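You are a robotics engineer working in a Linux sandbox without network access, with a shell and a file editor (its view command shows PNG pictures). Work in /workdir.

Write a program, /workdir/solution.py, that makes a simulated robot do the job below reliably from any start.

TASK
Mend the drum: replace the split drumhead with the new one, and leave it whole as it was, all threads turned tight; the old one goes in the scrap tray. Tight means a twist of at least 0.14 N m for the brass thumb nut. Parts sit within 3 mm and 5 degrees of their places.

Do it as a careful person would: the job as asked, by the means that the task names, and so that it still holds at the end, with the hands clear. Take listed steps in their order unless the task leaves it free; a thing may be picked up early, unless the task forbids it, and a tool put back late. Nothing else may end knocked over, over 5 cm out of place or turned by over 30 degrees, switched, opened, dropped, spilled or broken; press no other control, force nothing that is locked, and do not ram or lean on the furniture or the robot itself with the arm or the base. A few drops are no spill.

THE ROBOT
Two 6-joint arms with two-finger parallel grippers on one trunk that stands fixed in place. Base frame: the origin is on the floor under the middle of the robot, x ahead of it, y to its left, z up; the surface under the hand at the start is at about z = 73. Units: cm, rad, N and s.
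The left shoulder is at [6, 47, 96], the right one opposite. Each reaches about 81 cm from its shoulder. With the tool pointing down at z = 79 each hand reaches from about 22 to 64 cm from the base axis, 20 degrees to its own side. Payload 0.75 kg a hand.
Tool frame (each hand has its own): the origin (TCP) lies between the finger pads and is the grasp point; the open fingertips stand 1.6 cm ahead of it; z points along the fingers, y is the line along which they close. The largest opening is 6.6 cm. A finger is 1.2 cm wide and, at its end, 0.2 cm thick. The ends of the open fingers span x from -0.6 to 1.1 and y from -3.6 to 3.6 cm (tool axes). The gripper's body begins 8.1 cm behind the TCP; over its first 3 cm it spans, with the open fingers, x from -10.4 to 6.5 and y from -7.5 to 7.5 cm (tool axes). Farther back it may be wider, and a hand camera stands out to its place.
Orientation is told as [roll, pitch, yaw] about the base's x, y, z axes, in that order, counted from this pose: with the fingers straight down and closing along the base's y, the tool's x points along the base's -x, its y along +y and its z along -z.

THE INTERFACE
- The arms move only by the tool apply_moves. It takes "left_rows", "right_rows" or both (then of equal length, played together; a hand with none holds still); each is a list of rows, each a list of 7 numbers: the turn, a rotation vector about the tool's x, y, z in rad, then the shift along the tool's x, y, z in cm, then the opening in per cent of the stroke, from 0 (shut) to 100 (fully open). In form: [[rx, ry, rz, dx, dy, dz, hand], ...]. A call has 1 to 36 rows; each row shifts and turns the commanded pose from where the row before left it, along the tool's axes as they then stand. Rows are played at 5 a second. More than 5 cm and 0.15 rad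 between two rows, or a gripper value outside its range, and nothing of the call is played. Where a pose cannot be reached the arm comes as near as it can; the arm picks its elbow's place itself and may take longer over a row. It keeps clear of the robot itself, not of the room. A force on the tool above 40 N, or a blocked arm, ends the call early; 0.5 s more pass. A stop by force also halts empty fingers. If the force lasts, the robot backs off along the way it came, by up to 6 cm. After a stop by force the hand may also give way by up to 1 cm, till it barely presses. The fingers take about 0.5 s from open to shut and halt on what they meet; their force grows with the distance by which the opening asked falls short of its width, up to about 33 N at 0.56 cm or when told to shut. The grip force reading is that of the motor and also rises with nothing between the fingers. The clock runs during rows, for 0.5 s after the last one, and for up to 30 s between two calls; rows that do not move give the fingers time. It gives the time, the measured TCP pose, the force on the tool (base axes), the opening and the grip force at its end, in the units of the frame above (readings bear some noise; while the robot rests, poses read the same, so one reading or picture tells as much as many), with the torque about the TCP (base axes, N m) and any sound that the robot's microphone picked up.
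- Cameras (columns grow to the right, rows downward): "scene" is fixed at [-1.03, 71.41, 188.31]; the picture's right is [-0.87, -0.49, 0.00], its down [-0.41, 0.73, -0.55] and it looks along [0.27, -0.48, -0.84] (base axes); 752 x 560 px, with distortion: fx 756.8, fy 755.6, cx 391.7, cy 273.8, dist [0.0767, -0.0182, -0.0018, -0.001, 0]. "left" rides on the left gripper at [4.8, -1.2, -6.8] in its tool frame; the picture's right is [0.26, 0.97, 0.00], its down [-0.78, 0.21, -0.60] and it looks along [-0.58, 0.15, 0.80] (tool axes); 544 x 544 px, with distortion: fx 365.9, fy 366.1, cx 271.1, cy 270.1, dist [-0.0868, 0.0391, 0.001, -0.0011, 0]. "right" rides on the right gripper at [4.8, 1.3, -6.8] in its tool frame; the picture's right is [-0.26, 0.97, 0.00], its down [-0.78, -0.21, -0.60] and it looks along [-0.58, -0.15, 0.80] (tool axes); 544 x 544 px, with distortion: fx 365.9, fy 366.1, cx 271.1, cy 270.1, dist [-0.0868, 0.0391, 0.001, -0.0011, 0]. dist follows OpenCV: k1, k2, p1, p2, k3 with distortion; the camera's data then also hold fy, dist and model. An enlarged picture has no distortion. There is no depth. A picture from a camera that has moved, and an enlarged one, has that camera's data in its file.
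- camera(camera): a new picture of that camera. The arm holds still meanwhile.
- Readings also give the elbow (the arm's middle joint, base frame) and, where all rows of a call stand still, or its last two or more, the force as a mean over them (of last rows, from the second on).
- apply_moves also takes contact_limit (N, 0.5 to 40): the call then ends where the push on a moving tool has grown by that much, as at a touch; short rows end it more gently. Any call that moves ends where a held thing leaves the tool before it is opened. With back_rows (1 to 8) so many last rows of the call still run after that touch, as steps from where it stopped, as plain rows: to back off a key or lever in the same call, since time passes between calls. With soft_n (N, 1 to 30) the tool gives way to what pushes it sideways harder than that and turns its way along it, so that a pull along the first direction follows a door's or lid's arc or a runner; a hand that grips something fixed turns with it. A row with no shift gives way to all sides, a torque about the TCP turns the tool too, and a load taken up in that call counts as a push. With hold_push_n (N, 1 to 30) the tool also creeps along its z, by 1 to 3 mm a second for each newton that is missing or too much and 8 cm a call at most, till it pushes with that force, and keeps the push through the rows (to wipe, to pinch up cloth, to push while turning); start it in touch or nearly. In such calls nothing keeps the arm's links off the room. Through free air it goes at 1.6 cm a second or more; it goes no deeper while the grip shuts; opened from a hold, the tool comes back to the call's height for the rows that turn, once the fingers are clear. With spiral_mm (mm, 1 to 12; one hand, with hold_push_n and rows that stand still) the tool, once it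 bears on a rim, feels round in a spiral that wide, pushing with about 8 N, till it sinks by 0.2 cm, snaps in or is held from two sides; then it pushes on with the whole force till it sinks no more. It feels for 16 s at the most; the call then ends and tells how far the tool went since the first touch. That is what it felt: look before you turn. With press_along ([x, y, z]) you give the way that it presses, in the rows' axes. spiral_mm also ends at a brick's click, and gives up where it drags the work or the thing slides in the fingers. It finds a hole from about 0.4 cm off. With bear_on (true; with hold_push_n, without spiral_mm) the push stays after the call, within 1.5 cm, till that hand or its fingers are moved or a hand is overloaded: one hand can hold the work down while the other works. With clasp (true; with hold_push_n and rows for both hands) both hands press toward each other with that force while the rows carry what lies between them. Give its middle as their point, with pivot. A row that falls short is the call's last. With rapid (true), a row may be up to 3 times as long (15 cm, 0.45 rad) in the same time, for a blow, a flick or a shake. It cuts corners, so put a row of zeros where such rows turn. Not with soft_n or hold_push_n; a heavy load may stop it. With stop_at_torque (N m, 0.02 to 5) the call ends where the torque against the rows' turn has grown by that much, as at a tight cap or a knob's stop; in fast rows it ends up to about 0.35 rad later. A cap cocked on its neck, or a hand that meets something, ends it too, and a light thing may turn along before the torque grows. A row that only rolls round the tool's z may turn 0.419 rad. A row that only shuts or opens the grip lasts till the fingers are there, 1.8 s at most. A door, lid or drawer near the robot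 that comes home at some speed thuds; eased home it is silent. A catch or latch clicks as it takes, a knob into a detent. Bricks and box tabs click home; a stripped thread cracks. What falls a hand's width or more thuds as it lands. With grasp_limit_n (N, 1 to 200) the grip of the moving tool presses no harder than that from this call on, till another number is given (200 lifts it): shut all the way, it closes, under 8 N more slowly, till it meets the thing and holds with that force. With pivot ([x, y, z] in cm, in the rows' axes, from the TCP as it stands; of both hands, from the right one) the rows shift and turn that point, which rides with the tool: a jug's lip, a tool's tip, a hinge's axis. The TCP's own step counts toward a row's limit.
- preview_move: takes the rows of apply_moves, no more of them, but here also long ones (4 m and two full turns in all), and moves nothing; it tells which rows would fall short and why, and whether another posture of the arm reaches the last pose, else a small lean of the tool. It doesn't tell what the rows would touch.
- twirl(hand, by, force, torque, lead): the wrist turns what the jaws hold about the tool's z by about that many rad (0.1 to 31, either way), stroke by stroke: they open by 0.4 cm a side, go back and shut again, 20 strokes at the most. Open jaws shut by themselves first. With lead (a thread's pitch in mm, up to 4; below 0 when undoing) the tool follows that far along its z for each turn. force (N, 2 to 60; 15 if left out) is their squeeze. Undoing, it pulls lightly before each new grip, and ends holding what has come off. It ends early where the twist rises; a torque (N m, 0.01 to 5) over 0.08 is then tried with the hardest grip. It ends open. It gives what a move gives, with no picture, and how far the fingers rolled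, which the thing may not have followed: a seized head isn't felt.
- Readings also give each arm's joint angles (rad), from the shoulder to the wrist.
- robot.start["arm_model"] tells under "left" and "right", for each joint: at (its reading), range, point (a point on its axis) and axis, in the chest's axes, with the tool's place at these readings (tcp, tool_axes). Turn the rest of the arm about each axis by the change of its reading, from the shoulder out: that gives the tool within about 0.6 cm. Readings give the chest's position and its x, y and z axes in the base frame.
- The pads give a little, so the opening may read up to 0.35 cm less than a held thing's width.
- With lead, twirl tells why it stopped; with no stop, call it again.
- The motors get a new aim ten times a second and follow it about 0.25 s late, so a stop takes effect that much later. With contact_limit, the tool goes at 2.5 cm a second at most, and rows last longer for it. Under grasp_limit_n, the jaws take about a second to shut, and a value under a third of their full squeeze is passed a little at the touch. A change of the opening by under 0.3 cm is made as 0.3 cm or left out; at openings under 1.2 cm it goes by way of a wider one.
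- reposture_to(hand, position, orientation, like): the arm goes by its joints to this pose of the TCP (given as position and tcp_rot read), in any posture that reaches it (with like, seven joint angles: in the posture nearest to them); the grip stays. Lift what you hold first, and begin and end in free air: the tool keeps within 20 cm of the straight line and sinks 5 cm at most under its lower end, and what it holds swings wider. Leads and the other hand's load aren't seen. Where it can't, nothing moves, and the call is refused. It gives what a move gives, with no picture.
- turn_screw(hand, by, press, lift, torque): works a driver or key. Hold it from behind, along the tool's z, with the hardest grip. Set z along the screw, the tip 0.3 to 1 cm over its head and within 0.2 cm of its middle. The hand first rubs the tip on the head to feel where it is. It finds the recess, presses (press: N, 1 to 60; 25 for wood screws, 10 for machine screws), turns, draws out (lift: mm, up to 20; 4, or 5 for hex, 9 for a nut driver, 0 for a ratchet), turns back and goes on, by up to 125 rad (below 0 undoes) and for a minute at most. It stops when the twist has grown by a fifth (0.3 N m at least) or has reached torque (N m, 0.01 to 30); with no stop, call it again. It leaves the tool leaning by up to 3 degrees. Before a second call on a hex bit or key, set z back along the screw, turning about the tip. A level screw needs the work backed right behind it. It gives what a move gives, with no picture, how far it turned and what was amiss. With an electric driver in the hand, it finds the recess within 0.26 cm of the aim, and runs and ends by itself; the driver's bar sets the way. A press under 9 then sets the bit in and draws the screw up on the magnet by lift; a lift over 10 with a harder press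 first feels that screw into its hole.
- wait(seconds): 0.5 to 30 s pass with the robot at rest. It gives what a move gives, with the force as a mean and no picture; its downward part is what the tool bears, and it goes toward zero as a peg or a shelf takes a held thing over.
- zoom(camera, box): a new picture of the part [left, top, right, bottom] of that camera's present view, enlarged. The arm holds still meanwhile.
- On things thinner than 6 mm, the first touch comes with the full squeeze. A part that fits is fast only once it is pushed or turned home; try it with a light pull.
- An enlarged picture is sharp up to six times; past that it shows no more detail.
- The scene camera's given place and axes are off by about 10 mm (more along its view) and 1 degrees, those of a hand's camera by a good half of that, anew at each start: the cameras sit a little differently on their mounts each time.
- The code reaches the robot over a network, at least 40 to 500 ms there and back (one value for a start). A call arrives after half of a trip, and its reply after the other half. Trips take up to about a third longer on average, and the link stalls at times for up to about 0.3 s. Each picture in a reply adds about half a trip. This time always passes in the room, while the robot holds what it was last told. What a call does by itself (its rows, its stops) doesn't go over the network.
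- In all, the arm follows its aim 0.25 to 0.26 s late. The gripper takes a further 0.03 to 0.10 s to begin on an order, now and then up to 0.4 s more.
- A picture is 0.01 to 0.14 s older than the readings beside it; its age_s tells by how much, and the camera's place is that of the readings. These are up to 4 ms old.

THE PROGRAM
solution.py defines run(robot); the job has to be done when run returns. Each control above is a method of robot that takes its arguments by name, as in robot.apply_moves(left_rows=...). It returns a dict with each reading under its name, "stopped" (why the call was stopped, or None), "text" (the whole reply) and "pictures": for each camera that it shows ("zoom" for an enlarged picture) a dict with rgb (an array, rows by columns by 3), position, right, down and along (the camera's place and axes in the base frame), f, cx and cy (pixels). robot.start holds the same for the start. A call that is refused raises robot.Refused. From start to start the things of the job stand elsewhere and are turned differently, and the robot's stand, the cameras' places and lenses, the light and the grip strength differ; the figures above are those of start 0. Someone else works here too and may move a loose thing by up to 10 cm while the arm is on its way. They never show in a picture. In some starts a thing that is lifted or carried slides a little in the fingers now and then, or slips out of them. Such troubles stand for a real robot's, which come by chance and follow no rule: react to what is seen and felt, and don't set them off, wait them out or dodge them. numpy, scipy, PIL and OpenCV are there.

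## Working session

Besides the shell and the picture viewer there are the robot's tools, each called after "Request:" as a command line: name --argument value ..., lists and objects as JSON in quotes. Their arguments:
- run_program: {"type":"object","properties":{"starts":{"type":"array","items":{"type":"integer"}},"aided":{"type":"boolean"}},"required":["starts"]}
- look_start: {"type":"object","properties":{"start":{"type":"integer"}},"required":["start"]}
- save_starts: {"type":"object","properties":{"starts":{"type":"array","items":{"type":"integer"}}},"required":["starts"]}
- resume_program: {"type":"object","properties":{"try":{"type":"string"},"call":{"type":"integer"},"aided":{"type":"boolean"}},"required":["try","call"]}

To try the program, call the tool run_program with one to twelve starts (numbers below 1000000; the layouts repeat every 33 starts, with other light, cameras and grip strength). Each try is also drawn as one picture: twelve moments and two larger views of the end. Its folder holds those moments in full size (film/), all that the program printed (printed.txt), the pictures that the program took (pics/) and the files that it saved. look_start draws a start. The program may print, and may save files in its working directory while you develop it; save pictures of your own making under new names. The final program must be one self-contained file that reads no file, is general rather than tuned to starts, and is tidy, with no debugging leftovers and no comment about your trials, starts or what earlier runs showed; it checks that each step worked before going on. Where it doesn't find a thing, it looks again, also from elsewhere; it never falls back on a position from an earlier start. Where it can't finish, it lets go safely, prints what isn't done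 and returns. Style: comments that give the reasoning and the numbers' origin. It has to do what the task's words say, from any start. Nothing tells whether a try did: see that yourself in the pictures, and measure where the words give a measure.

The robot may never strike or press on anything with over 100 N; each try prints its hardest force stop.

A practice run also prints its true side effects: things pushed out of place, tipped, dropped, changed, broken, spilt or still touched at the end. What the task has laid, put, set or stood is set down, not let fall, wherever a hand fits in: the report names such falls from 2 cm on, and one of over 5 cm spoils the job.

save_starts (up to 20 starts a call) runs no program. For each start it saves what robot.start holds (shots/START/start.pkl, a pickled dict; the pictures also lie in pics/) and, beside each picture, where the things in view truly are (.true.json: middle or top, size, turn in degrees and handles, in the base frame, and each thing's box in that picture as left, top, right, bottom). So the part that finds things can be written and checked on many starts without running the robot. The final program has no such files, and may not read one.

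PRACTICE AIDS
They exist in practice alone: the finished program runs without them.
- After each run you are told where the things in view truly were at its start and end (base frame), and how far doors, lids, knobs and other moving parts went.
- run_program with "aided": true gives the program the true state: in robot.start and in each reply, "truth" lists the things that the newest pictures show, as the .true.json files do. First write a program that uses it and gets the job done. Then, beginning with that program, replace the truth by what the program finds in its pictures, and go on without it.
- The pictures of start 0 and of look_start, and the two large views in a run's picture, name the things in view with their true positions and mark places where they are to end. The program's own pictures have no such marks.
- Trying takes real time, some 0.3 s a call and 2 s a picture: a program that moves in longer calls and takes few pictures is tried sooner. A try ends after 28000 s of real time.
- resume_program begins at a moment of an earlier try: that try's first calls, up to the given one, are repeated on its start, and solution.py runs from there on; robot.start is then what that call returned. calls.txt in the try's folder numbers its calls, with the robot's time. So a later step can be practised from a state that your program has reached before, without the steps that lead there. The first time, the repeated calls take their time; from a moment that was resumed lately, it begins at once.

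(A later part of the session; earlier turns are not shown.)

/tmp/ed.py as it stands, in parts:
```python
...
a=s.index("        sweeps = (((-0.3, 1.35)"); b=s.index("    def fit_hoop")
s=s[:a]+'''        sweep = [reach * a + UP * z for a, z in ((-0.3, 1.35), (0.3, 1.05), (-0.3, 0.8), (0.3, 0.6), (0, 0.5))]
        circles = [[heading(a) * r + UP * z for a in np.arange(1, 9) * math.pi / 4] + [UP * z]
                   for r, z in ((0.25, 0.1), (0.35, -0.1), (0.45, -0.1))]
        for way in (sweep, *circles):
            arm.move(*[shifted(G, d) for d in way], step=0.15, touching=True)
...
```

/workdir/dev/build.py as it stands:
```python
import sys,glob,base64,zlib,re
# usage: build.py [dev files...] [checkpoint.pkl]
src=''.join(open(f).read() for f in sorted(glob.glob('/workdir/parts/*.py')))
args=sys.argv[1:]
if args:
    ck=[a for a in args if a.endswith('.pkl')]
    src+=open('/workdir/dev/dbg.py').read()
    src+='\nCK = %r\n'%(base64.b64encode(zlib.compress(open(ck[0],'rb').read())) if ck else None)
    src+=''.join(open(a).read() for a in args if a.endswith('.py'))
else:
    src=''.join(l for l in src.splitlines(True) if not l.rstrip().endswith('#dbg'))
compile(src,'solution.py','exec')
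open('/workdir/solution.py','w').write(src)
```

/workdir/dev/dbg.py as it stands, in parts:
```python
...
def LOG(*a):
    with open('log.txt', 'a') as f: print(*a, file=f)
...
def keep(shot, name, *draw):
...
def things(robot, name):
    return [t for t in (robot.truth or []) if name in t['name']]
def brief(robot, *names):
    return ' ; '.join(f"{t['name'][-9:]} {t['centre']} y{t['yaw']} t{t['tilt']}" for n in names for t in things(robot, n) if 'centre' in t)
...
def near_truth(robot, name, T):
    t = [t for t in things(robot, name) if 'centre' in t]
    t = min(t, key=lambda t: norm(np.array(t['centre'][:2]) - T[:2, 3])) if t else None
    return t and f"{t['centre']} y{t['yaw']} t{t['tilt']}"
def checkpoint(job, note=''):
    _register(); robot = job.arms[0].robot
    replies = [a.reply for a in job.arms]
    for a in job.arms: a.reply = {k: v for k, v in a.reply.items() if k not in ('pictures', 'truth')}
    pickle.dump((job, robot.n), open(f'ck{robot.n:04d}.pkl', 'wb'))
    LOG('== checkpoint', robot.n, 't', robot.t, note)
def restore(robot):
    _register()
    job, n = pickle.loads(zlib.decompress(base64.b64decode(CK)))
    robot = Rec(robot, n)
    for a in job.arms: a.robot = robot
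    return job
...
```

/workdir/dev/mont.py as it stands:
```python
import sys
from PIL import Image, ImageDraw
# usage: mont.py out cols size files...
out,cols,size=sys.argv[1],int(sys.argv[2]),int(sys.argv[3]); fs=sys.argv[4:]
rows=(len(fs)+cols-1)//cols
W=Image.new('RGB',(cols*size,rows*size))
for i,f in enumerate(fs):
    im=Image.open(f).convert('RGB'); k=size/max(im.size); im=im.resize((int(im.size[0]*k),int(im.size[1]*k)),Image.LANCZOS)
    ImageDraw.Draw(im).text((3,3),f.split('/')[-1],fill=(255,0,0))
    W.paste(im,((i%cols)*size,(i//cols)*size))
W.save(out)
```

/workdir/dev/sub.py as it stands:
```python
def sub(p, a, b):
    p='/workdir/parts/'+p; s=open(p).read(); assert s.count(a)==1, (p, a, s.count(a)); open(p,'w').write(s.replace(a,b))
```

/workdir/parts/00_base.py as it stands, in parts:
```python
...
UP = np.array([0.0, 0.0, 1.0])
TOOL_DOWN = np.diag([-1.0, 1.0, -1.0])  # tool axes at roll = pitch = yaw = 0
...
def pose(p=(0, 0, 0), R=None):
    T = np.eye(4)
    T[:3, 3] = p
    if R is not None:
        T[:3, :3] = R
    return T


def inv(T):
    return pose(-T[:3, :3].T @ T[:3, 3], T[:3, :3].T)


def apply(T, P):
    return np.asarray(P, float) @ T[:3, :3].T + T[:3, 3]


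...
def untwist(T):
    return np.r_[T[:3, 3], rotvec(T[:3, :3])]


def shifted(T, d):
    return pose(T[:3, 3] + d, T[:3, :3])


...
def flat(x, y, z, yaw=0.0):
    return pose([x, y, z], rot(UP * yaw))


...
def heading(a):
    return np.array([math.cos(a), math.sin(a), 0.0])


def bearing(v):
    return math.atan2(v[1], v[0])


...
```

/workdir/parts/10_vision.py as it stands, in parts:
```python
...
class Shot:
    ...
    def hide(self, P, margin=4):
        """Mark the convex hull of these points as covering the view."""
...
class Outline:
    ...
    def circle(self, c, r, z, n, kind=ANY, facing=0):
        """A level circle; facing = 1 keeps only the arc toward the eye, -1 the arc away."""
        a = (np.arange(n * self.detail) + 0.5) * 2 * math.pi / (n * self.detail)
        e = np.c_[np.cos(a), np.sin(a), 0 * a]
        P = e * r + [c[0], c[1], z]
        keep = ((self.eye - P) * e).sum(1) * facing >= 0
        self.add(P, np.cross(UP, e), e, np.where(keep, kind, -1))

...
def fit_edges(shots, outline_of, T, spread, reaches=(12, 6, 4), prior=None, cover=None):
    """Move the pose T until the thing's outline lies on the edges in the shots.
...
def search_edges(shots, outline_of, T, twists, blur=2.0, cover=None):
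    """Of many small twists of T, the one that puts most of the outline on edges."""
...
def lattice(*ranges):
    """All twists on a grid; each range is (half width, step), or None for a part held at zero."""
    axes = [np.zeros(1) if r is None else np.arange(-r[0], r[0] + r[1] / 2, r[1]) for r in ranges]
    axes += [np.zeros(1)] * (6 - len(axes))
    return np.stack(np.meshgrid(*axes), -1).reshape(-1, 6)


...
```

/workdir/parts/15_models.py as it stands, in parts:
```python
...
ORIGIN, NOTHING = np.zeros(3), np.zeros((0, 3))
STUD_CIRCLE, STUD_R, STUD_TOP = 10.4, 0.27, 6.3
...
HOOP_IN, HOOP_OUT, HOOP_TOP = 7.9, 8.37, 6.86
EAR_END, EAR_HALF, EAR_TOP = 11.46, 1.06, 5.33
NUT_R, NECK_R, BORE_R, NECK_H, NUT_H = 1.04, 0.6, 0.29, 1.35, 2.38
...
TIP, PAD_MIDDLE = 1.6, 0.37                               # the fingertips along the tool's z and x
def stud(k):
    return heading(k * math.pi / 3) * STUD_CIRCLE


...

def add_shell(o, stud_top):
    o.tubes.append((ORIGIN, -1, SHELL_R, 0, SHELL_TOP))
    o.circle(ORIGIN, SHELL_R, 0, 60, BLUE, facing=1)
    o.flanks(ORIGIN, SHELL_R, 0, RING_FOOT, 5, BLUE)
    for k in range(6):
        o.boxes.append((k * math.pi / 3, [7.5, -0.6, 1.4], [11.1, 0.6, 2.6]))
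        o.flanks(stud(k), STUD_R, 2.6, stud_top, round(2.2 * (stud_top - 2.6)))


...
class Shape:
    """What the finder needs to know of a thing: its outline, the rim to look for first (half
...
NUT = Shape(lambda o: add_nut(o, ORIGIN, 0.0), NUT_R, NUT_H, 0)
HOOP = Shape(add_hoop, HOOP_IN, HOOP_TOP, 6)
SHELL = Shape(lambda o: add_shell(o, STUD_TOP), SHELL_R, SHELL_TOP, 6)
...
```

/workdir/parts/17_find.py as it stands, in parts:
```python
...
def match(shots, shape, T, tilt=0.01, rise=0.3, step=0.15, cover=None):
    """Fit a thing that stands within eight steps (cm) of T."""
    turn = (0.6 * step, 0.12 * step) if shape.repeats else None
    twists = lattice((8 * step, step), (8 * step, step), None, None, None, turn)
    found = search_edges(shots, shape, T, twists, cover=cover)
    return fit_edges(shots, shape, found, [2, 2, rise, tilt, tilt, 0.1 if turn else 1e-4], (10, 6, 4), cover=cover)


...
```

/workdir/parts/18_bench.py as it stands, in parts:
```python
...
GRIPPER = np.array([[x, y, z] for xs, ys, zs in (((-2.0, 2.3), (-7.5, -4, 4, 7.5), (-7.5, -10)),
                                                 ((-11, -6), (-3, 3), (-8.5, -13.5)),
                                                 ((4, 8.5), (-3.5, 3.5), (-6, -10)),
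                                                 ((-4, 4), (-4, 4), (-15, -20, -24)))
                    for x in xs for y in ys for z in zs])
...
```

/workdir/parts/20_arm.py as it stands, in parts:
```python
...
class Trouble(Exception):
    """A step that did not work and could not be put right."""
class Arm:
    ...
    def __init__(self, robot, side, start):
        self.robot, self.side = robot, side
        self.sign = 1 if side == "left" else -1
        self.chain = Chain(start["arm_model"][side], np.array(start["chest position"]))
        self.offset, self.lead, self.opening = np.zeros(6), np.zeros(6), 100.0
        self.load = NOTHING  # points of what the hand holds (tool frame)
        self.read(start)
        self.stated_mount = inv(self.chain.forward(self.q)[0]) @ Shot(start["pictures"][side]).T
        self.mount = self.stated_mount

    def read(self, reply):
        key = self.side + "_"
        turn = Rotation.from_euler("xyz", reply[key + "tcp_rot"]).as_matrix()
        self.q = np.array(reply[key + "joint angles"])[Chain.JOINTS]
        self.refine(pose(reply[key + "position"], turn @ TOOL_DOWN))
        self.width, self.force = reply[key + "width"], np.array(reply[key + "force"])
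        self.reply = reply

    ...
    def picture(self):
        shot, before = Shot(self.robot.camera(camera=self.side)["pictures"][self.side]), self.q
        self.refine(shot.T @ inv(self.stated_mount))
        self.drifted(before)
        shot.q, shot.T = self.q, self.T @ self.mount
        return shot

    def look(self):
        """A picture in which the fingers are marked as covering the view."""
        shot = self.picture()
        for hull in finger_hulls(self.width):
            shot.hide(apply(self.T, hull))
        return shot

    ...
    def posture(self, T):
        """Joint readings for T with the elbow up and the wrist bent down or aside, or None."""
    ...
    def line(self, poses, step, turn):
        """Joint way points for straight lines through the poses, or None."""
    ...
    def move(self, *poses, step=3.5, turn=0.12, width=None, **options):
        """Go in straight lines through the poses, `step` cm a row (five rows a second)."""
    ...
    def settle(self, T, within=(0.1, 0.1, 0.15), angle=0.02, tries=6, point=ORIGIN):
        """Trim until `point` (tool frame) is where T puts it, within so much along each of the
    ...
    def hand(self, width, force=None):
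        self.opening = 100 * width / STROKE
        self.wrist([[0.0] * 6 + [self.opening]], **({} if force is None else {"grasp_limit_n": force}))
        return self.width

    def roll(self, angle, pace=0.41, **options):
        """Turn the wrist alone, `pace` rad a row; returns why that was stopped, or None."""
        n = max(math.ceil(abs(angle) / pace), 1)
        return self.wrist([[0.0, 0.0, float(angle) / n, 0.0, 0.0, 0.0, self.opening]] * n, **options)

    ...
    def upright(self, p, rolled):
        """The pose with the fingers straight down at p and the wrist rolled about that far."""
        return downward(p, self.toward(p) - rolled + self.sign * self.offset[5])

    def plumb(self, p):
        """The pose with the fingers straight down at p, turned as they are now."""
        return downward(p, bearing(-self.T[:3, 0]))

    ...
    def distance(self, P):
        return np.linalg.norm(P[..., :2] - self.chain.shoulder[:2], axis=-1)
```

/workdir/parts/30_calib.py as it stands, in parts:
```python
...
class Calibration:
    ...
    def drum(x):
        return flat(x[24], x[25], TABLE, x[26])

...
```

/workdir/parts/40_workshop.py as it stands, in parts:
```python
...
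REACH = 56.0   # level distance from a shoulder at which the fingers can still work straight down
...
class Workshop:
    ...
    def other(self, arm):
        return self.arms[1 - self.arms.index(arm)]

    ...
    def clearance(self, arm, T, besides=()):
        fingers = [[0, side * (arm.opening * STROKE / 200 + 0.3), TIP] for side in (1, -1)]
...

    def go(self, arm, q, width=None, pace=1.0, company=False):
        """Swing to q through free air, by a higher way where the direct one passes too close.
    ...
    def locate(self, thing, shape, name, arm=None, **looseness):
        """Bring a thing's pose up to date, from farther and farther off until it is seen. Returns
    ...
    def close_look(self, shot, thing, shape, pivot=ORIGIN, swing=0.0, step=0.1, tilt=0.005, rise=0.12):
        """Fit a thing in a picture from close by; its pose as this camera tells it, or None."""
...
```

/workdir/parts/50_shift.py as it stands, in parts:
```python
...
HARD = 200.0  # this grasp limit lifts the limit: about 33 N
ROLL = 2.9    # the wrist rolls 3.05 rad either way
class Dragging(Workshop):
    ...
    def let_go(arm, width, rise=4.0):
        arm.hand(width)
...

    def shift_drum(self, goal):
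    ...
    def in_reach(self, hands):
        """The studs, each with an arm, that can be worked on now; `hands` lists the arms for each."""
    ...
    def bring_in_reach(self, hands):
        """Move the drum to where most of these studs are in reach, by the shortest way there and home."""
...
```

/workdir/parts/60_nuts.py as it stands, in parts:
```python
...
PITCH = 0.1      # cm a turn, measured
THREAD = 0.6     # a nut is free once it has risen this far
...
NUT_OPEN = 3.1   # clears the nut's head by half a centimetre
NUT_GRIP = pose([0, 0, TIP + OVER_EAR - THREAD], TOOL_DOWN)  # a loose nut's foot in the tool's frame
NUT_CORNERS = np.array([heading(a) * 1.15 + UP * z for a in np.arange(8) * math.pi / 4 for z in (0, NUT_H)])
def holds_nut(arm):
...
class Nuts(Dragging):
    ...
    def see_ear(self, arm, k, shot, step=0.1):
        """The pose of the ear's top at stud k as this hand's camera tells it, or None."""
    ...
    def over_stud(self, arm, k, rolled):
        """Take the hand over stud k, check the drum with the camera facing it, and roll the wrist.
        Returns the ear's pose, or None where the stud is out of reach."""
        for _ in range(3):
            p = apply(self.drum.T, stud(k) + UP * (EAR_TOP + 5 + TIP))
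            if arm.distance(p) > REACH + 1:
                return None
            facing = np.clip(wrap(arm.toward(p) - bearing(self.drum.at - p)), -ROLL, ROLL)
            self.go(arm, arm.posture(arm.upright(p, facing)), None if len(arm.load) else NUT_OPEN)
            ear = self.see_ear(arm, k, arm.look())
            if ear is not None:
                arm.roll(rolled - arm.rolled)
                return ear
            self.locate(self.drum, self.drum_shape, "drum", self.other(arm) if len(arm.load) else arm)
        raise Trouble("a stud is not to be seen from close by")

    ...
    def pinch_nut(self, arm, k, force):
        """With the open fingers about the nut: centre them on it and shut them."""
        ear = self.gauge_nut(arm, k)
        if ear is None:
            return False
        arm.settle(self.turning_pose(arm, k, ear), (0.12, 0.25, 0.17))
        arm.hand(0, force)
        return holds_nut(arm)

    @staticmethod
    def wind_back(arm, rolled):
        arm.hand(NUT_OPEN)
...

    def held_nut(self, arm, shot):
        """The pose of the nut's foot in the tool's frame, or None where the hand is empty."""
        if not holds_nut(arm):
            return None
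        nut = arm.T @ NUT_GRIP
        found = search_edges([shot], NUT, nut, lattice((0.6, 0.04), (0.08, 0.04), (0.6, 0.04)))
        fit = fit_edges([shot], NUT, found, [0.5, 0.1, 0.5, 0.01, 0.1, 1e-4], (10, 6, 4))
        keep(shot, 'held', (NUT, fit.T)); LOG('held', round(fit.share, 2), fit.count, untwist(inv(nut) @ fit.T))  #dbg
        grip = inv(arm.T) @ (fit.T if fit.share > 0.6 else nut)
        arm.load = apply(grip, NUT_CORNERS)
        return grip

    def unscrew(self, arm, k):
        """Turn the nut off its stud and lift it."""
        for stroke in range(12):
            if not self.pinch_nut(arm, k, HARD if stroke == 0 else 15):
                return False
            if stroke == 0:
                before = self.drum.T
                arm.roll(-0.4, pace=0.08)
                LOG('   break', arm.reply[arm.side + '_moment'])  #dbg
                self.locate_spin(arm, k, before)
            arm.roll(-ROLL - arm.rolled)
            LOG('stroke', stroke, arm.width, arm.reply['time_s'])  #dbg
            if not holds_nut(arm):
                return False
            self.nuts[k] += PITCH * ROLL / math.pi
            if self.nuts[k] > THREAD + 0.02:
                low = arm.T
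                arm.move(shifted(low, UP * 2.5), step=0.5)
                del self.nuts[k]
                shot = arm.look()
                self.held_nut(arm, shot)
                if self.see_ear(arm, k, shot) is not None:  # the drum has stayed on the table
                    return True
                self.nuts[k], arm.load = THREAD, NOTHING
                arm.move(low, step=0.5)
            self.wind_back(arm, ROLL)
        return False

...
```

Request:
resume_program --try "031_start11" --call 524 --aided true

```text
start 11: the program ran to its end; ended at 1150 s after 46 calls; force stops 0; side effects: none; picture: runs/032_start11/film.png
truly, at the start (base frame, cm): blue drum shell middle [47.5, -3.8, 76.2], turned -132.0 degrees; drum hoop middle [47.5, -3.8, 79.0], turned -132.0 degrees; new drumhead middle [47.0, -32.1, 77.5], turned -92.0 degrees; brass thumb nut middle [45.4, -14.0, 79.5], turned -132.0 degrees; brass thumb nut middle [55.3, -10.8, 79.5], turned -132.0 degrees; brass thumb nut middle [57.4, -0.6, 79.5], turned -132.0 degrees; brass thumb nut middle [49.6, 6.3, 79.5], turned -132.0 degrees; brass thumb nut middle [39.8, 3.1, 79.5], turned -132.0 degrees; brass thumb nut middle [37.6, -7.1, 79.5], turned -132.0 degrees; split drumhead middle [47.5, -3.8, 78.0], turned -132.0 degrees; drum scrap top [55.7, 29.8, 73.4], turned -92.0 degrees
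truly, at the end (base frame, cm): blue drum shell middle [45.6, -0.7, 76.2], turned 18.0 degrees; drum hoop middle [45.7, -0.7, 79.2], turned 18.0 degrees; new drumhead middle [45.7, -0.7, 78.0], turned -52.0 degrees; brass thumb nut middle [43.6, -18.9, 74.2], turned -42.0 degrees; brass thumb nut middle [43.1, 14.6, 74.2], turned 7.0 degrees; brass thumb nut middle [32.9, 10.2, 74.2], turned 85.0 degrees; brass thumb nut middle [35.6, -14.7, 74.2], turned 74.0 degrees; brass thumb nut middle [33.0, 4.1, 74.2], turned -41.0 degrees; brass thumb nut middle [32.6, -10.0, 74.2], turned -96.0 degrees; split drumhead middle [56.5, 28.2, 74.1], turned 44.0 degrees; drum scrap top [55.7, 29.8, 73.4], turned -92.0 degrees; scrap tray middle [55.7, 29.8, 74.4], turned -92.0 degrees; round wooden rest middle [47.0, -32.1, 75.5], turned -92.0 degrees; drum leaflet middle [79.4, -10.2, 86.3], turned -100.0 degrees
```

```bash
cd /workdir && cut -c1-260 runs/032_start11/log.txt | grep -v '^go\|settled' | sed 's/ drum hoop//; s/rum shell//; s/ drumhead//'
```

```text
[1] locate drum 0.87 269 [-0.121 -0.232  0.294 -0.01   0.005  0.002]
press right -2.0 4 [-0.043  0.052 -0.14 ] [1.1 2.8 6.4] [44.8, -0.7, 79.3] y16.0 t1 ;  [44.8, -0.7, 76.2] y16.0 t0 ;  [44.8, -0.7, 78.0] y-54.0 t0
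press right -2.0 10 [-0.022  0.072 -0.15 ] [-0.8 -0.5 11.1] [44.8, -0.7, 79.3] y16.0 t1 ;  [44.8, -0.7, 76.2] y16.0 t0 ;  [44.9, -0.7, 78.0] y-54.0 t0
press right -2.0 20 [ 0.186  0.237 -0.169] [-0.2 -0.9 21.2] [45.0, -0.5, 79.3] y16.0 t1 ;  [44.9, -0.6, 76.2] y16.0 t0 ;  [45.0, -0.5, 78.0] y-54.0 t0
after [45.0, -0.5, 79.3] y16.0 t1 ;  [44.9, -0.6, 76.2] y16.0 t0 ;  [45.0, -0.5, 78.0] y-54.0 t0
press left 1.6 4 [ 0.135 -0.145  0.119] [ 4.  -3.3  7. ] [45.1, -0.6, 79.2] y16.0 t1 ;  [44.9, -0.6, 76.2] y16.0 t0 ;  [45.1, -0.6, 78.0] y-54.0 t0
press left 1.6 10 [ 0.148 -0.18   0.088] [ 2.6 -2.2 11.4] [45.1, -0.6, 79.2] y16.0 t1 ;  [45.0, -0.6, 76.2] y16.0 t0 ;  [45.1, -0.6, 78.0] y-54.0 t0
press left 1.6 20 [ 0.35  -0.354 -0.06 ] [-3.8  4.8 20.2] [45.2, -0.8, 79.2] y16.0 t1 ;  [45.1, -0.8, 76.2] y16.0 t0 ;  [45.2, -0.8, 78.0] y-54.0 t0
after [45.2, -0.8, 79.2] y16.0 t1 ;  [45.1, -0.8, 76.2] y16.0 t0 ;  [45.2, -0.8, 78.0] y-54.0 t0
press right -1.0 4 [0.246 0.031 0.11 ] [-5.3 -3.5  5.3] [45.4, -0.6, 79.2] y17.0 t1 ;  [45.3, -0.6, 76.2] y17.0 t0 ;  [45.4, -0.6, 78.0] y-53.0 t0
press right -1.0 10 [0.29  0.051 0.064] [ 2.3  3.4 10.2] [45.4, -0.6, 79.2] y17.0 t1 ;  [45.3, -0.6, 76.2] y17.0 t0 ;  [45.4, -0.6, 78.0] y-53.0 t0
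press right -1.0 20 [ 0.56   0.224 -0.088] [ 4.4  4.7 21.7] [45.5, -0.5, 79.2] y18.0 t1 ;  [45.4, -0.5, 76.2] y18.0 t0 ;  [45.5, -0.5, 78.0] y-52.0 t0
after [45.5, -0.5, 79.2] y18.0 t1 ;  [45.4, -0.5, 76.2] y18.0 t0 ;  [45.5, -0.5, 78.0] y-52.0 t0
press left 2.8 4 [ 0.212 -0.054 -0.216] [-4.7  6.5  6.5] [45.5, -0.5, 79.2] y18.0 t1 ;  [45.4, -0.5, 76.2] y18.0 t0 ;  [45.6, -0.5, 78.0] y-52.0 t0
press left 2.8 10 [ 0.255 -0.137 -0.216] [-1.4  1.3 13.1] [45.6, -0.6, 79.2] y18.0 t2 ;  [45.5, -0.6, 76.2] y18.0 t0 ;  [45.6, -0.6, 78.0] y-52.0 t0
press left 2.8 20 [ 0.38  -0.375 -0.275] [ 0.2  0.7 20.5] [45.7, -0.7, 79.2] y18.0 t2 ;  [45.6, -0.7, 76.2] y18.0 t0 ;  [45.7, -0.8, 78.0] y-51.0 t0
after [45.7, -0.7, 79.2] y18.0 t2 ;  [45.6, -0.7, 76.2] y18.0 t0 ;  [45.7, -0.7, 78.0] y-52.0 t0
```

```bash
cd /workdir && cat > parts/80_tighten.py <<'E'


# ---------------------------------------------------------------- the nuts, back on

RUN_FORCE = 10  # this grip slips on the knurl before the drum starts to turn on the table


class Tightening(Heads):

    def fetch_nut(self, arm, nut):
        """Pick a standing nut off the table; returns its foot's pose in the tool's frame, or None."""
        def room(rolled):
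            G = arm.upright(nut.at + UP * NUT_GRIP[2, 3], rolled)
            return min(self.bench.clearance(apply(G, GRIPPER)), 2.5) - 0.1 * abs(rolled)

        rolled = max(np.linspace(-2.4, 2.4, 7), key=room)
        self.go(arm, arm.posture(arm.upright(nut.at + UP * (NUT_GRIP[2, 3] + 3.5), rolled)), NUT_OPEN)
        if self.close_look(arm.look(), nut, NUT) is None:
            return None
        G = arm.plumb(nut.at + UP * NUT_GRIP[2, 3])
        arm.move(shifted(G, UP * 1.8), step=1.0)
        arm.settle(shifted(G, UP * 1.8), (0.25, 0.25, 0.5), tries=3)
        arm.move(G, step=0.6)
        T = self.close_look(arm.look(), nut, NUT, step=0.06, rise=0.3)
        if T is not None:
            arm.settle(arm.plumb(T[:3, 3] + UP * NUT_GRIP[2, 3]), (0.1, 0.15, 0.17))
            arm.hand(0, 15)
        arm.move(shifted(arm.T, UP * 3), step=1.0)
        grip = self.held_nut(arm, arm.look())
        LOG('fetched', arm.width, brief(arm.robot, 'shell'), near_truth(arm.robot, 'nut', arm.T))  #dbg
        if grip is not None:
            self.bench.things.remove(nut)
        return grip

    def start_nut(self, arm, k):
        """Set the held nut on stud k and give it its first turn; False where it did not go on."""
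        ear = self.over_stud(arm, k, -ROLL)
        if ear is None:
            return False
        for _ in range(4):
            arm.move(arm.plumb(ear[:3, 3] + UP * (NUT_GRIP[2, 3] + 1.7)), step=1.0)
            shot = arm.look()
            grip, ear = self.held_nut(arm, shot), self.see_ear(arm, k, shot, 0.06)
            if grip is None or ear is None:
                return False
            G = arm.plumb(ear[:3, 3]) @ pose(-grip[:3, 3])
            arm.move(shifted(G, UP * 1.25), step=0.3)
            arm.settle(shifted(G, UP * 1.25), (0.08, 0.08, 0.2), point=grip[:3, 3])
            arm.move(shifted(G, UP * (THREAD - 0.2)), step=0.2, touching=True)
            LOG('on stud', arm.T[:3, 3] - G[:3, 3], arm.force, near_truth(arm.robot, 'nut', arm.T))  #dbg
            if arm.T[2, 3] - G[2, 3] < THREAD + 0.2:
                stopped = arm.roll(ROLL - arm.rolled, stop_at_torque=0.07)
                LOG('first turn', stopped, arm.T[:3, 3] - G[:3, 3], arm.force, near_truth(arm.robot, 'nut', arm.T))  #dbg
                self.nuts[k], arm.load = THREAD - PITCH, NOTHING
                self.wind_back(arm, -ROLL)
                return True
        return False

    @staticmethod
    def twist(arm):
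        """The torque that resists tightening, the wrist's friction included."""
        return arm.reply[arm.side + "_moment"][2]

    def screw_down(self, arm, k):
        """Run the nut down and tighten it; False where it was not found as expected."""
        for _ in range(12):
            if not self.pinch_nut(arm, k, RUN_FORCE):
                return False
            lift = self.nuts[k]
            stopped = arm.roll(ROLL - arm.rolled, stop_at_torque=0.07)
            LOG('run', round(lift, 3), stopped, round(arm.rolled, 2), self.twist(arm), arm.width, brief(arm.robot, 'hoop'))  #dbg
            self.nuts[k] = max(0.0, lift - PITCH * (arm.rolled + ROLL) / (2 * math.pi))
            self.wind_back(arm, -ROLL)
            if lift < 0.15 and (stopped or lift < 0.03) and self.tighten(arm, k):
                return True
        return False

    def tighten(self, arm, k):
        if not self.pinch_nut(arm, k, HARD):
            return False
        for _ in range(6):
            before = self.drum.T
            arm.roll(0.2)
            twist = self.twist(arm)
            seen = self.see_ear(arm, k, arm.look(), 0.06) is not None
            along = -bearing((inv(before) @ self.drum.T)[:3, 0])
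            LOG('   tighten', twist, seen, round(along, 3), round(arm.rolled, 2), near_truth(arm.robot, 'nut', arm.T), brief(arm.robot, 'shell'))  #dbg
            if along > 0.1 or not seen:
                break
        arm.hand(NUT_OPEN)
        return True

    def put_nuts_on(self):
        loose = set(self.parked)
        while loose:
            hands = {k: [a for a in self.arms if k in self.nuts or a.distance(self.parked[k][1].at) < REACH]
                     for k in loose}
            if not self.in_reach(hands):
                self.bring_in_reach(hands)
                checkpoint(self, 'shifted')  #dbg
            k, arm = self.in_reach(hands)[0]
            LOG('#### nut on', k, arm.side)  #dbg
            if self.fetch_nut(arm, self.parked[k][1]) is None:
                raise Trouble("fetch")
            if not self.start_nut(arm, k):
                raise Trouble("start")
            if not self.screw_down(arm, k):
                raise Trouble("screw")
            self.let_go(arm, NUT_OPEN)
            loose.remove(k)
            del self.parked[k]
            checkpoint(self, f'nut {k} on')  #dbg
E
cat > dev/e21.py <<'E'
class Job(Tightening): pass
def run(robot):
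    job = restore(robot); robot = job.arms[0].robot
    job.locate(job.drum, job.drum_shape, 'drum')
    job.put_nuts_on()
    job.shift_drum(job.drum_home.T)
E
python3 dev/build.py dev/e21.py runs/031_start11/ck0524.pkl
```

```text
(no output)
```

Request:
resume_program --try "031_start11" --call 524 --aided true

```text
start 11: the program crashed; ended at 1092 s after 18 calls; force stops 0; side effects: drum nut is still touched; drum nut does not stay where it was left; picture: runs/033_start11/film.png
truly, at the start (base frame, cm): blue drum shell middle [47.5, -3.8, 76.2], turned -132.0 degrees; drum hoop middle [47.5, -3.8, 79.0], turned -132.0 degrees; new drumhead middle [47.0, -32.1, 77.5], turned -92.0 degrees; brass thumb nut middle [45.4, -14.0, 79.5], turned -132.0 degrees; brass thumb nut middle [55.3, -10.8, 79.5], turned -132.0 degrees; brass thumb nut middle [57.4, -0.6, 79.5], turned -132.0 degrees; brass thumb nut middle [49.6, 6.3, 79.5], turned -132.0 degrees; brass thumb nut middle [39.8, 3.1, 79.5], turned -132.0 degrees; brass thumb nut middle [37.6, -7.1, 79.5], turned -132.0 degrees; split drumhead middle [47.5, -3.8, 78.0], turned -132.0 degrees; drum scrap top [55.7, 29.8, 73.4], turned -92.0 degrees
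truly, at the end (base frame, cm): blue drum shell middle [44.8, -0.7, 76.2], turned 16.0 degrees; drum hoop middle [44.8, -0.7, 79.3], turned 16.0 degrees; new drumhead middle [44.8, -0.7, 78.0], turned -54.0 degrees; brass thumb nut middle [43.6, -18.9, 74.2], turned -42.0 degrees; brass thumb nut middle [43.1, 14.6, 74.2], turned 7.0 degrees; brass thumb nut middle [32.9, 10.2, 74.2], turned 85.0 degrees; brass thumb nut middle [38.1, -7.6, 80.9], turned -117.0 degrees; brass thumb nut middle [33.0, 4.1, 74.2], turned -41.0 degrees; brass thumb nut middle [32.6, -10.0, 74.2], turned -96.0 degrees; split drumhead middle [56.5, 28.2, 74.1], turned 44.0 degrees; drum scrap top [55.7, 29.8, 73.4], turned -92.0 degrees; round wooden rest middle [47.0, -32.1, 75.5], turned -92.0 degrees; drum leaflet middle [79.4, -10.2, 86.3], turned -100.0 degrees; scrap tray middle [55.7, 29.8, 74.4], turned -92.0 degrees
Traceback (most recent call last):
  File "solution.py", line 1997, in run
    job.put_nuts_on()
    ~~~~~~~~~~~~~~~^^
  File "solution.py", line 1925, in put_nuts_on
    raise Trouble("start")
<run_path>.Trouble: start
```

```bash
cd /workdir && cut -c1-200 runs/033_start11/log.txt | grep -v '^go\|settled\|] close' | sed 's/ drum hoop//; s/rum shell//; s/ drumhead//' | head -70
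```

```text
[1] locate drum 0.87 270 [-0.108 -0.271  0.284 -0.012  0.007  0.002]
#### nut on 1 right
[4] held 0.67 60 [-0.005 -0.028 -0.222 -0.     0.03  -0.   ]
fetched 2.11  [44.8, -0.7, 76.2] y16.0 t0 [35.5, -14.9, 77.1] y73.0 t0
[6] held 0.68 59 [-0.072  0.013 -0.031 -0.002  0.026 -0.   ]
```

```bash
cd /workdir && tail -5 runs/033_start11/log.txt | cut -c1-200; python3 dev/mont.py /tmp/m.png 2 640 runs/033_start11/k005_close.jpg runs/033_start11/k007_close.jpg runs/033_start11/k006_held.jpg runs/033_start11/k004_held.jpg
```

```text
fetched 2.11 rum shell [44.8, -0.7, 76.2] y16.0 t0 [35.5, -14.9, 77.1] y73.0 t0
go right [38.027 -8.113 84.93 ] rise 6 3 2.0
[5] close 0.92 110 [-0.584 -0.67   0.012 -0.004 -0.001 -0.016]
[6] held 0.68 59 [-0.072  0.013 -0.031 -0.002  0.026 -0.   ]
[7] close 0.46 72 [-0.217  0.163 -0.008  0.     0.    -0.032]
```

View /tmp/m.png

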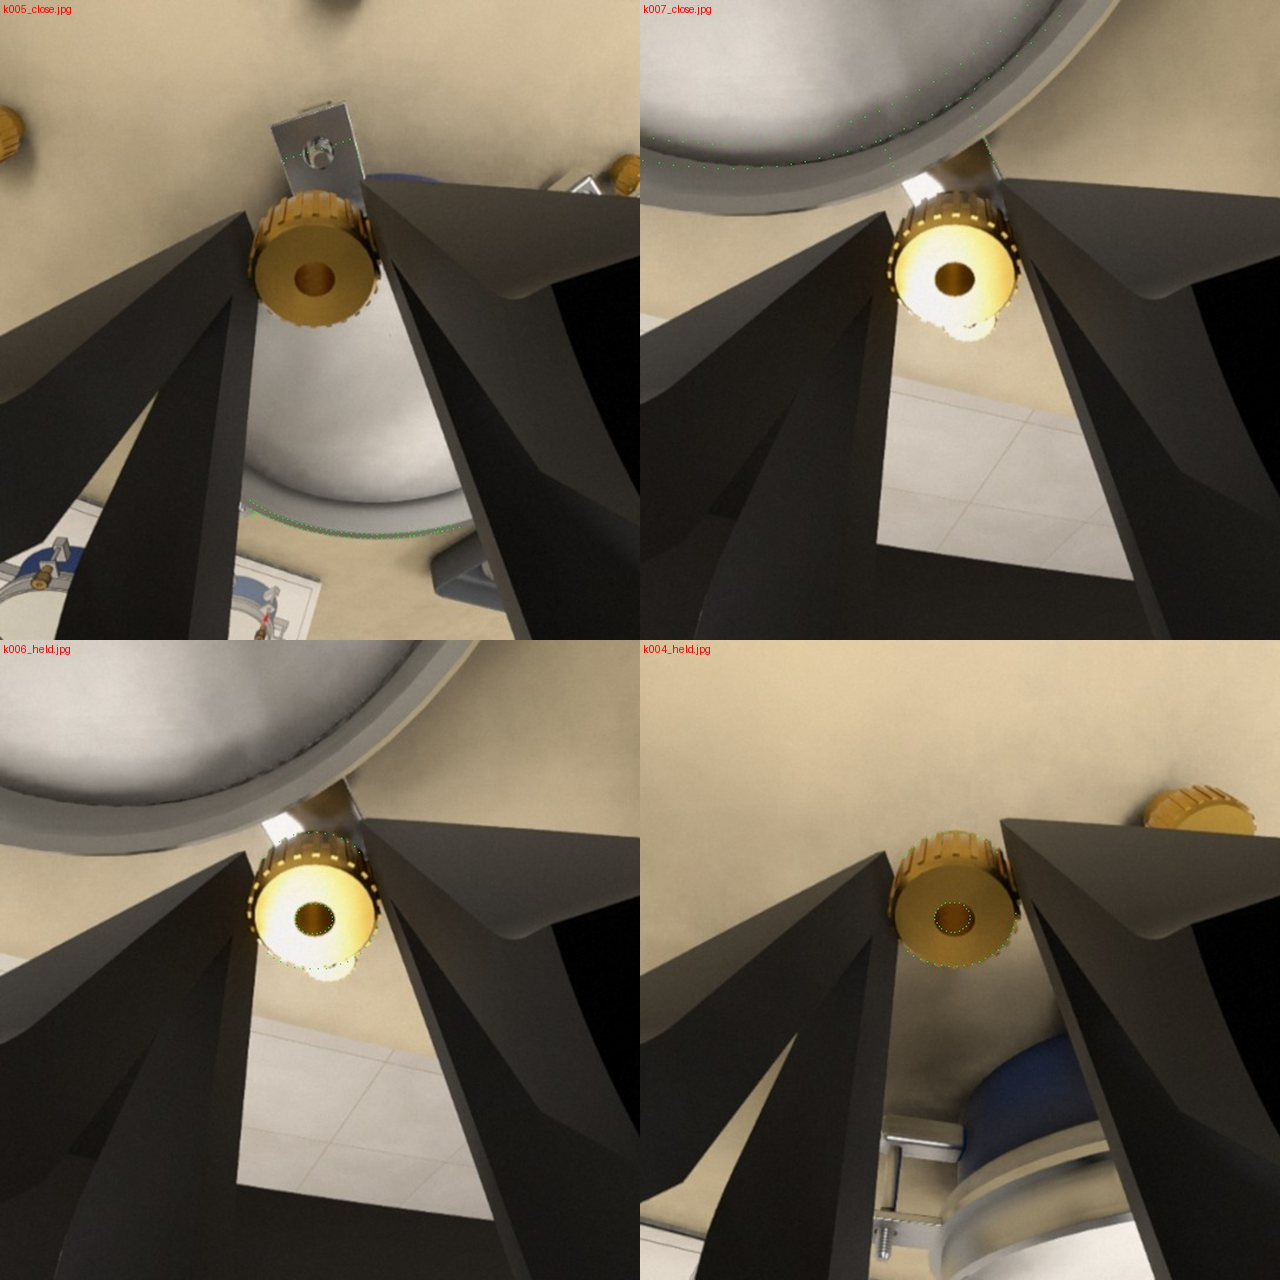

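```bash
cd /workdir && cat > /tmp/ed.py <<'E'
exec(open('/workdir/dev/sub.py').read())
sub('15_models.py',"EAR_END, EAR_HALF, EAR_TOP = 11.46, 1.06, 5.33","EAR_END, EAR_HALF, EAR_TOP, HOLE_R = 11.46, 1.06, 5.33, 0.43")
sub('15_models.py','''def add_shell(o, stud_top):''','''def add_ear(o):
    """One ear with its bare stud, about the middle of its hole; x points outward."""
    o.detail = 2
    o.tubes += [(-stud(0), HOOP_IN, HOOP_OUT + 0.15, -1.0, HOOP_TOP - EAR_TOP),
                (ORIGIN, -1, STUD_R, 0, STUD_TOP - EAR_TOP)]
    e, t = heading(0), heading(math.pi / 2)
    end = e * (EAR_END - STUD_CIRCLE)
    for s in (t, -t):
        o.line(s * EAR_HALF - 1.7 * e, s * EAR_HALF + end, 10, s)
    o.line(end - t * EAR_HALF, end + t * EAR_HALF, 10, e)
    o.circle(ORIGIN, HOLE_R, 0, 8)
    o.circle(ORIGIN, STUD_R, STUD_TOP - EAR_TOP, 5)


def add_shell(o, stud_top):''')
sub('15_models.py','''HOOP = Shape(''','''EAR = Shape(add_ear, HOLE_R, 0.0, 1)
HOOP = Shape(''')
sub('20_arm.py',"        self.load = NOTHING  # points of what the hand holds (tool frame)\n","        self.load = NOTHING  # points of what the hand holds (tool frame)\n        self.nut = ORIGIN    # the foot of the nut that it last closed on (tool frame)\n")
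s=open('/workdir/parts/60_nuts.py').read()
a=s.index("    def held_nut(self"); b=s.index("    def unscrew(")
s=s[:a]+'''    @staticmethod
    def close_on_nut(arm, foot, force):
        """Shut the fingers on the nut whose foot is at that place; they centre it between them."""
        arm.nut = apply(inv(arm.T), foot) * [1, 0, 1]
        arm.hand(0, force)
        return holds_nut(arm)

    @staticmethod
    def held_nut(arm, shot):
        """Whether the hand still holds its nut. One picture can't tell near from far, so only
        a slide along the fingers is measured."""
        if not holds_nut(arm):
            arm.load = NOTHING
            return False
        nut = arm.T @ pose(arm.nut, TOOL_DOWN)
        found = search_edges([shot], NUT, nut, lattice(None, (0.08, 0.04), (0.6, 0.03)))
        fit = fit_edges([shot], NUT, found, [0.01, 0.1, 0.3, 0.002, 0.002, 1e-4], (6, 4))
        keep(shot, 'held', (NUT, fit.T)); LOG('held', round(fit.share, 2), fit.count, arm.nut, untwist(inv(nut) @ fit.T)[:3])  #dbg
        if fit.share > 0.55:
            arm.nut = apply(inv(arm.T), fit.T[:3, 3]) * [1, 0, 1]
        arm.load = apply(pose(arm.nut, TOOL_DOWN), NUT_CORNERS)
        return True

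'''+s[b:]
s=s.replace('''        arm.hand(0, force)
        return holds_nut(arm)

    @staticmethod
    def wind_back''','''        return self.close_on_nut(arm, ear[:3, 3] + UP * self.nuts[k], force)

    @staticmethod
    def wind_back''')
s=s.replace('''                    grip = self.held_nut(arm, arm.look())
                    if grip is None:
                        return None
''','''                    if not self.held_nut(arm, arm.look()):
                        return None
                    grip = pose(arm.nut, TOOL_DOWN)
''')
s=s.replace("None if len(arm.load) else NUT_OPEN)\n            ear = self.see_ear","NUT_OPEN)\n            ear = self.see_ear")
s=s.replace('''"drum", self.other(arm) if len(arm.load) else arm)''','''"drum", arm)''')
open('/workdir/parts/60_nuts.py','w').write(s)
s=open('/workdir/parts/80_tighten.py').read()
a=s.index("        T = self.close_look(arm.look(), nut, NUT, step=0.06"); b=s.index("    @staticmethod\n    def twist")
s=s[:a]+'''        T = self.close_look(arm.look(), nut, NUT, step=0.06, rise=0.15)
        if T is not None:
            arm.settle(arm.plumb(T[:3, 3] + UP * NUT_GRIP[2, 3]), (0.1, 0.15, 0.17))
            self.close_on_nut(arm, T[:3, 3], 15)
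        arm.move(shifted(arm.T, UP * 3), step=1.0)
        held = self.held_nut(arm, arm.look())
        LOG('fetched', arm.width, near_truth(arm.robot, 'nut', arm.T))  #dbg
        if held:
            self.bench.things.remove(nut)
        return held

    def bare_stud(self, arm, k):
        """Take the held nut over stud k, high enough for the camera to see the ear past it.
        Returns the ear's middle, or None."""
        ear = self.drum.T @ flat(*stud(k)[:2], EAR_TOP, k * math.pi / 3)
        q = arm.posture(arm.upright(ear[:3, 3] + UP * (5.3 + TIP), -ROLL))
        if q is None:
            return None
        self.go(arm, q)
        shot = arm.look()
        if not self.held_nut(arm, shot):
            return None
        shot.hide(apply(arm.T, arm.load))
        fit = match([shot], EAR, ear, tilt=0.002, rise=0.15, step=0.12)
        keep(shot, 'ear', (EAR, fit.T)); LOG('ear', round(fit.share, 2), fit.count, untwist(inv(ear) @ fit.T))  #dbg
        if fit.share < 0.65 or fit.count < 30:
            return None
        self.drum.T = shifted(self.drum.T, (fit.T - ear)[:3, 3] * [1, 1, 0])
        return fit.T[:3, 3]

    def start_nut(self, arm, k):
        """Set the held nut on stud k and give it its first turn; False where it did not go on."""
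        ear = self.bare_stud(arm, k)
        if ear is None:
            return False
        G = arm.plumb(ear) @ pose(-arm.nut)
        arm.move(shifted(G, UP * 2.2), step=1.0)
        arm.move(shifted(G, UP * 1.3), step=0.3)
        arm.settle(shifted(G, UP * 1.3), (0.08, 0.08, 0.2), point=arm.nut)
        arm.picture(); LOG('over stud', arm.T[:3, 3] - G[:3, 3], arm.force, near_truth(arm.robot, 'nut', arm.T), brief(arm.robot, 'shell'))  #dbg
        arm.move(shifted(G, UP * (THREAD - 0.2)), step=0.2, touching=True)
        LOG('on stud', arm.T[:3, 3] - G[:3, 3], arm.force, near_truth(arm.robot, 'nut', arm.T))  #dbg
        if arm.T[2, 3] - G[2, 3] > THREAD + 0.25:
            return False
        stopped = arm.roll(ROLL - arm.rolled, stop_at_torque=0.07)
        LOG('first turn', stopped, arm.T[:3, 3] - G[:3, 3], arm.force, near_truth(arm.robot, 'nut', arm.T))  #dbg
        self.nuts[k], arm.load = THREAD - PITCH, NOTHING
        self.wind_back(arm, -ROLL)
        return True

'''+s[b:]
s=s.replace("if self.fetch_nut(arm, self.parked[k][1]) is None:","if not self.fetch_nut(arm, self.parked[k][1]):").replace('''is None:
            return None
        G = arm.plumb(nut.at''','''is None:
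            return False
        G = arm.plumb(nut.at''').replace("returns its foot's pose in the tool's frame, or None.","False where it is not there or not held.")
open('/workdir/parts/80_tighten.py','w').write(s)
E
python3 /tmp/ed.py && python3 dev/build.py dev/e21.py runs/031_start11/ck0524.pkl
cat > dev/show.sh <<'E'
#!/bin/bash
# usage: show.sh run [extra grep -v pattern]
cut -c1-220 /workdir/runs/$1/log.txt | grep -v "^go\|settled${2:+\\|$2}" | sed 's/ drum hoop/ H/g; s/rum shell/S/g; s/ drumhead/D/g; s/  */ /g'
E
chmod +x dev/show.sh
```

```text
(no output)
```

Request:
resume_program --try "031_start11" --call 524 --aided true

```text
start 11: the program crashed; ended at 1277 s after 109 calls; force stops 0; side effects: drum hoop is still touched; drum nut is still touched; picture: runs/034_start11/film.png
truly, at the start (base frame, cm): blue drum shell middle [47.5, -3.8, 76.2], turned -132.0 degrees; drum hoop middle [47.5, -3.8, 79.0], turned -132.0 degrees; new drumhead middle [47.0, -32.1, 77.5], turned -92.0 degrees; brass thumb nut middle [45.4, -14.0, 79.5], turned -132.0 degrees; brass thumb nut middle [55.3, -10.8, 79.5], turned -132.0 degrees; brass thumb nut middle [57.4, -0.6, 79.5], turned -132.0 degrees; brass thumb nut middle [49.6, 6.3, 79.5], turned -132.0 degrees; brass thumb nut middle [39.8, 3.1, 79.5], turned -132.0 degrees; brass thumb nut middle [37.6, -7.1, 79.5], turned -132.0 degrees; split drumhead middle [47.5, -3.8, 78.0], turned -132.0 degrees; drum scrap top [55.7, 29.8, 73.4], turned -92.0 degrees
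truly, at the end (base frame, cm): blue drum shell middle [51.1, 7.4, 76.2], turned 74.0 degrees; drum hoop middle [51.2, 7.5, 79.2], turned 74.0 degrees; new drumhead middle [51.2, 7.5, 78.3], turned 4.0 degrees; brass thumb nut middle [43.6, -18.9, 74.2], turned -42.0 degrees; brass thumb nut middle [41.2, 10.3, 80.0], turned -76.0 degrees; brass thumb nut middle [32.9, 10.2, 74.2], turned 85.0 degrees; brass thumb nut middle [53.6, -2.7, 79.4], turned 127.0 degrees; brass thumb nut middle [33.0, 4.2, 74.2], turned -39.0 degrees; brass thumb nut middle [32.6, -10.0, 74.2], turned -96.0 degrees; split drumhead middle [56.5, 28.2, 74.1], turned 44.0 degrees; drum scrap top [55.7, 29.8, 73.4], turned -92.0 degrees; scrap tray middle [55.7, 29.8, 74.4], turned -92.0 degrees; round wooden rest middle [47.0, -32.1, 75.5], turned -92.0 degrees; drum leaflet middle [79.4, -10.2, 86.3], turned -100.0 degrees
Traceback (most recent call last):
  File "solution.py", line 2038, in run
    job.put_nuts_on()
    ~~~~~~~~~~~~~~~^^
  File "solution.py", line 1968, in put_nuts_on
    raise Trouble("screw")
<run_path>.Trouble: screw
```

```bash
cd /workdir && dev/show.sh 034_start11 | head -60
```

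```text
[1] locate drum 0.86 269 [-0.115 -0.231 0.296 -0.01 0.005 0.002]
#### nut on 1 right
[2] close 0.81 88 [ 0.148 0.157 0.212 0.001 -0. 0. ]
[3] close 0.73 88 [ 0.023 0.053 0.129 0.002 -0. 0. ]
[4] held 0.55 58 [-0.039 0. 2.298] [0.004 0.051 0.017]
fetched 2.11 [35.5, -14.8, 77.2] y74.0 t0
[5] held 0.61 57 [-0.043 0. 2.281] [0. 0.048 0.079]
[6] ear 0.89 38 [-0.034 -0.082 0.016 -0. 0. -0.014]
over stud [0.033 0.091 1.062] [3.4 3.7 3. ] [37.5, -8.3, 80.3] y-118.0 t3 S [44.8, -0.8, 76.2] y16.0 t0
on stud [0.038 0.01 0.783] [0.3 0.8 6.8] [37.5, -8.3, 80.1] y-119.0 t0
first turn None [ 0.068 -0.01 0.531] [-0.8 0. 3.6] [37.5, -8.6, 80.0] y-83.0 t0
[7] close 0.62 148 [ 0.09 0.053 0.185 0.002 -0.003 0.009]
 nut 1 0.68 74 lift 0.513 in tool [-0.082 -0.213 1.765] [37.5, -8.3, 80.0] y-80.0 t0 [44.5, -0.7, 76.2] y17.0 t0
run 0.513 None 2.89 0.06 2.11 H [44.4, -0.7, 79.1] y16.0 t1
[8] close 0.75 167 [ 0.234 0.219 0.142 0. -0.001 -0.007]
 nut 1 0.82 88 lift 0.431 in tool [-0.12 0.075 2.995] [37.2, -8.5, 80.0] y-46.0 t0 [44.3, -0.9, 76.2] y16.0 t0
run 0.431 None 2.89 0.06 2.11 H [44.3, -1.0, 79.1] y17.0 t1
[9] close 0.67 162 [-0.003 0.173 0.128 0.001 -0.002 -0.002]
 nut 1 0.74 88 lift 0.344 in tool [-0.003 -0.002 2.652] [37.1, -8.6, 79.9] y-14.0 t0 [44.3, -1.1, 76.2] y17.0 t0
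run 0.344 None 2.89 0.05 2.07 H [44.3, -1.0, 79.1] y17.0 t0
[10] close 0.68 163 [-0.025 0.094 0.115 0.001 -0.001 -0. ]
 nut 1 0.76 88 lift 0.257 in tool [0.008 0.028 2.856] [37.1, -8.7, 79.8] y16.0 t0 [44.2, -1.1, 76.2] y17.0 t0
run 0.257 None 2.89 0.04 2.07 H [44.3, -1.1, 79.1] y17.0 t0
[11] close 0.72 164 [-0.039 -0.043 0.109 0. -0.001 0.001]
 nut 1 0.81 88 lift 0.17 in tool [-0.05 0.096 3.011] [37.1, -8.7, 79.7] y46.0 t0 [44.3, -1.1, 76.2] y17.0 t0
run 0.17 None 2.89 0.07 2.07 H [44.2, -1.1, 79.1] y16.0 t1
[12] close 0.72 163 [ 0.063 0.193 0.117 0.001 -0.001 -0.007]
 nut 1 0.8 88 lift 0.086 in tool [0.026 0.081 3.025] [37.0, -8.8, 79.6] y75.0 t0 [44.1, -1.3, 76.2] y16.0 t0
run 0.086 None 2.89 0.09 2.07 H [44.1, -1.3, 79.1] y17.0 t1
[13] close 0.67 160 [ 0.037 0.12 0.076 0. -0.001 0.003]
 nut 1 0.8 88 lift 0.002 in tool [0.187 0.075 3.061] [36.9, -8.9, 79.5] y107.0 t0 [44.1, -1.4, 76.2] y17.0 t0
run 0.002 None 2.89 0.0 2.11 H [44.0, -1.4, 79.3] y17.0 t2
[14] close 0.81 161 [ 0.214 0.046 -0.044 -0. 0.001 0.011]
 nut 1 0.78 88 lift 0.008 in tool [ 0.08 -0.032 3.161] [36.8, -9.0, 79.4] y136.0 t0 [44.0, -1.4, 76.2] y16.0 t0
[15] close 0.78 130 [ 0.047 -0.037 -0.067 -0.001 0.001 -0.01 ]
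 tighten 0.1 True 0.01 -2.7 [36.7, -8.9, 79.4] y126.0 t0 S [43.9, -1.4, 76.2] y16.0 t0
[16] close 0.87 122 [ 0.052 0.001 -0.089 -0.003 -0. 0.006]
 tighten 0.04 True -0.006 -2.5 [36.7, -8.9, 79.4] y114.0 t0 S [43.9, -1.4, 76.2] y16.0 t0
[17] close 0.75 106 [ 0.003 0.015 -0.049 -0.002 -0. 0.001]
 tighten 0.08 True -0.001 -2.31 [36.7, -8.9, 79.4] y103.0 t0 S [43.9, -1.4, 76.2] y16.0 t0
[18] close 0.8 105 [ 0.031 0.005 -0.062 -0.002 0. 0.001]
 tighten 0.06 True -0.001 -2.1 [36.7, -8.8, 79.4] y91.0 t0 S [43.9, -1.4, 76.2] y16.0 t0
[19] close 0.82 114 [-0.053 0.085 -0.101 0.004 -0.001 -0.004]
 tighten 0.05 True 0.004 -1.9 [36.7, -8.8, 79.4] y80.0 t0 S [43.9, -1.4, 76.2] y16.0 t0
[20] close 0.84 122 [ 0.057 -0.011 -0.06 0.004 -0. 0.001]
 tighten 0.1 True -0.001 -1.7 [36.6, -8.8, 79.4] y69.0 t0 S [43.9, -1.4, 76.2] y16.0 t0
== checkpoint 609 t 1226.1 nut 1 on
#### nut on 5 left
[21] close 0.81 88 [ 0.002 0.004 0.074 -0. 0.001 -0. ]
[22] close 0.76 83 [ 0.008 0.009 -0.043 0. 0.002 0. ]
[23] held 0.62 45 [0.054 0. 2.45 ] [ 0.001 -0.044 0.09 ]
fetched 2.07 [43.0, 14.6, 76.8] y7.0 t1
[24] held 0.69 45 [ 0.053 -0. 2.36 ] [ 0.001 -0.044 0.009]
[25] ear 0.87 31 [ 0.194 0.118 0.046 0. 0. -0.044]
over stud [-0.064 0.065 1.269] [-0.7 0.1 1.7] [40.9, 8.9, 80.8] y167.0 t0 S [43.9, -1.4, 76.2] y16.0 t0
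on stud [ 0.166 -0.138 0.556] [-7.8 9. 4. ] [41.1, 8.7, 80.1] y167.0 t0
 call 625 apply_moves | stopped in row 14 (left hand): the torque grew by the amount asked; the commanded pose is now the measured one | stopped in row 14 (left hand): the torque grew by the amount asked; the commanded
first turn stopped in row 14 (left hand): the torque grew by the amount asked; the commanded pose is now the measured one [0.574 0.004 0.485] [ 1.8 -1.2 -0.5] [41.1, 8.7, 80.0] y-118.0 t0
[26] close 0.75 156 [ 0.074 0.232 -0.075 0.002 -0. -0.037]
 nut 5 0.64 84 lift 0.496 in tool [-0.035 0.054 2.429] [41.2, 8.7, 80.0] y-119.0 t0 [43.9, -1.4, 76.2] y15.0 t0
```

```bash
cd /workdir && dev/show.sh 034_start11 | tail -n +61 | cut -c1-170 | head -40; ls runs/034_start11 | grep -c jpg
```

```text
 call 630 apply_moves | stopped in row 6 (left hand): the held thing left the tool; the commanded pose is now the measured one | stopped in row 6 (left hand): the held th
run 0.496 stopped in row 6 (left hand): the held thing left the tool; the commanded pose is now the measured one -0.97 -0.03 0.08 H [44.5, -1.6, 79.3] y7.0 t3
[27] close 0.27 141 [ 1.155 0.478 -0.064 0.001 0. -0.119]
27
```

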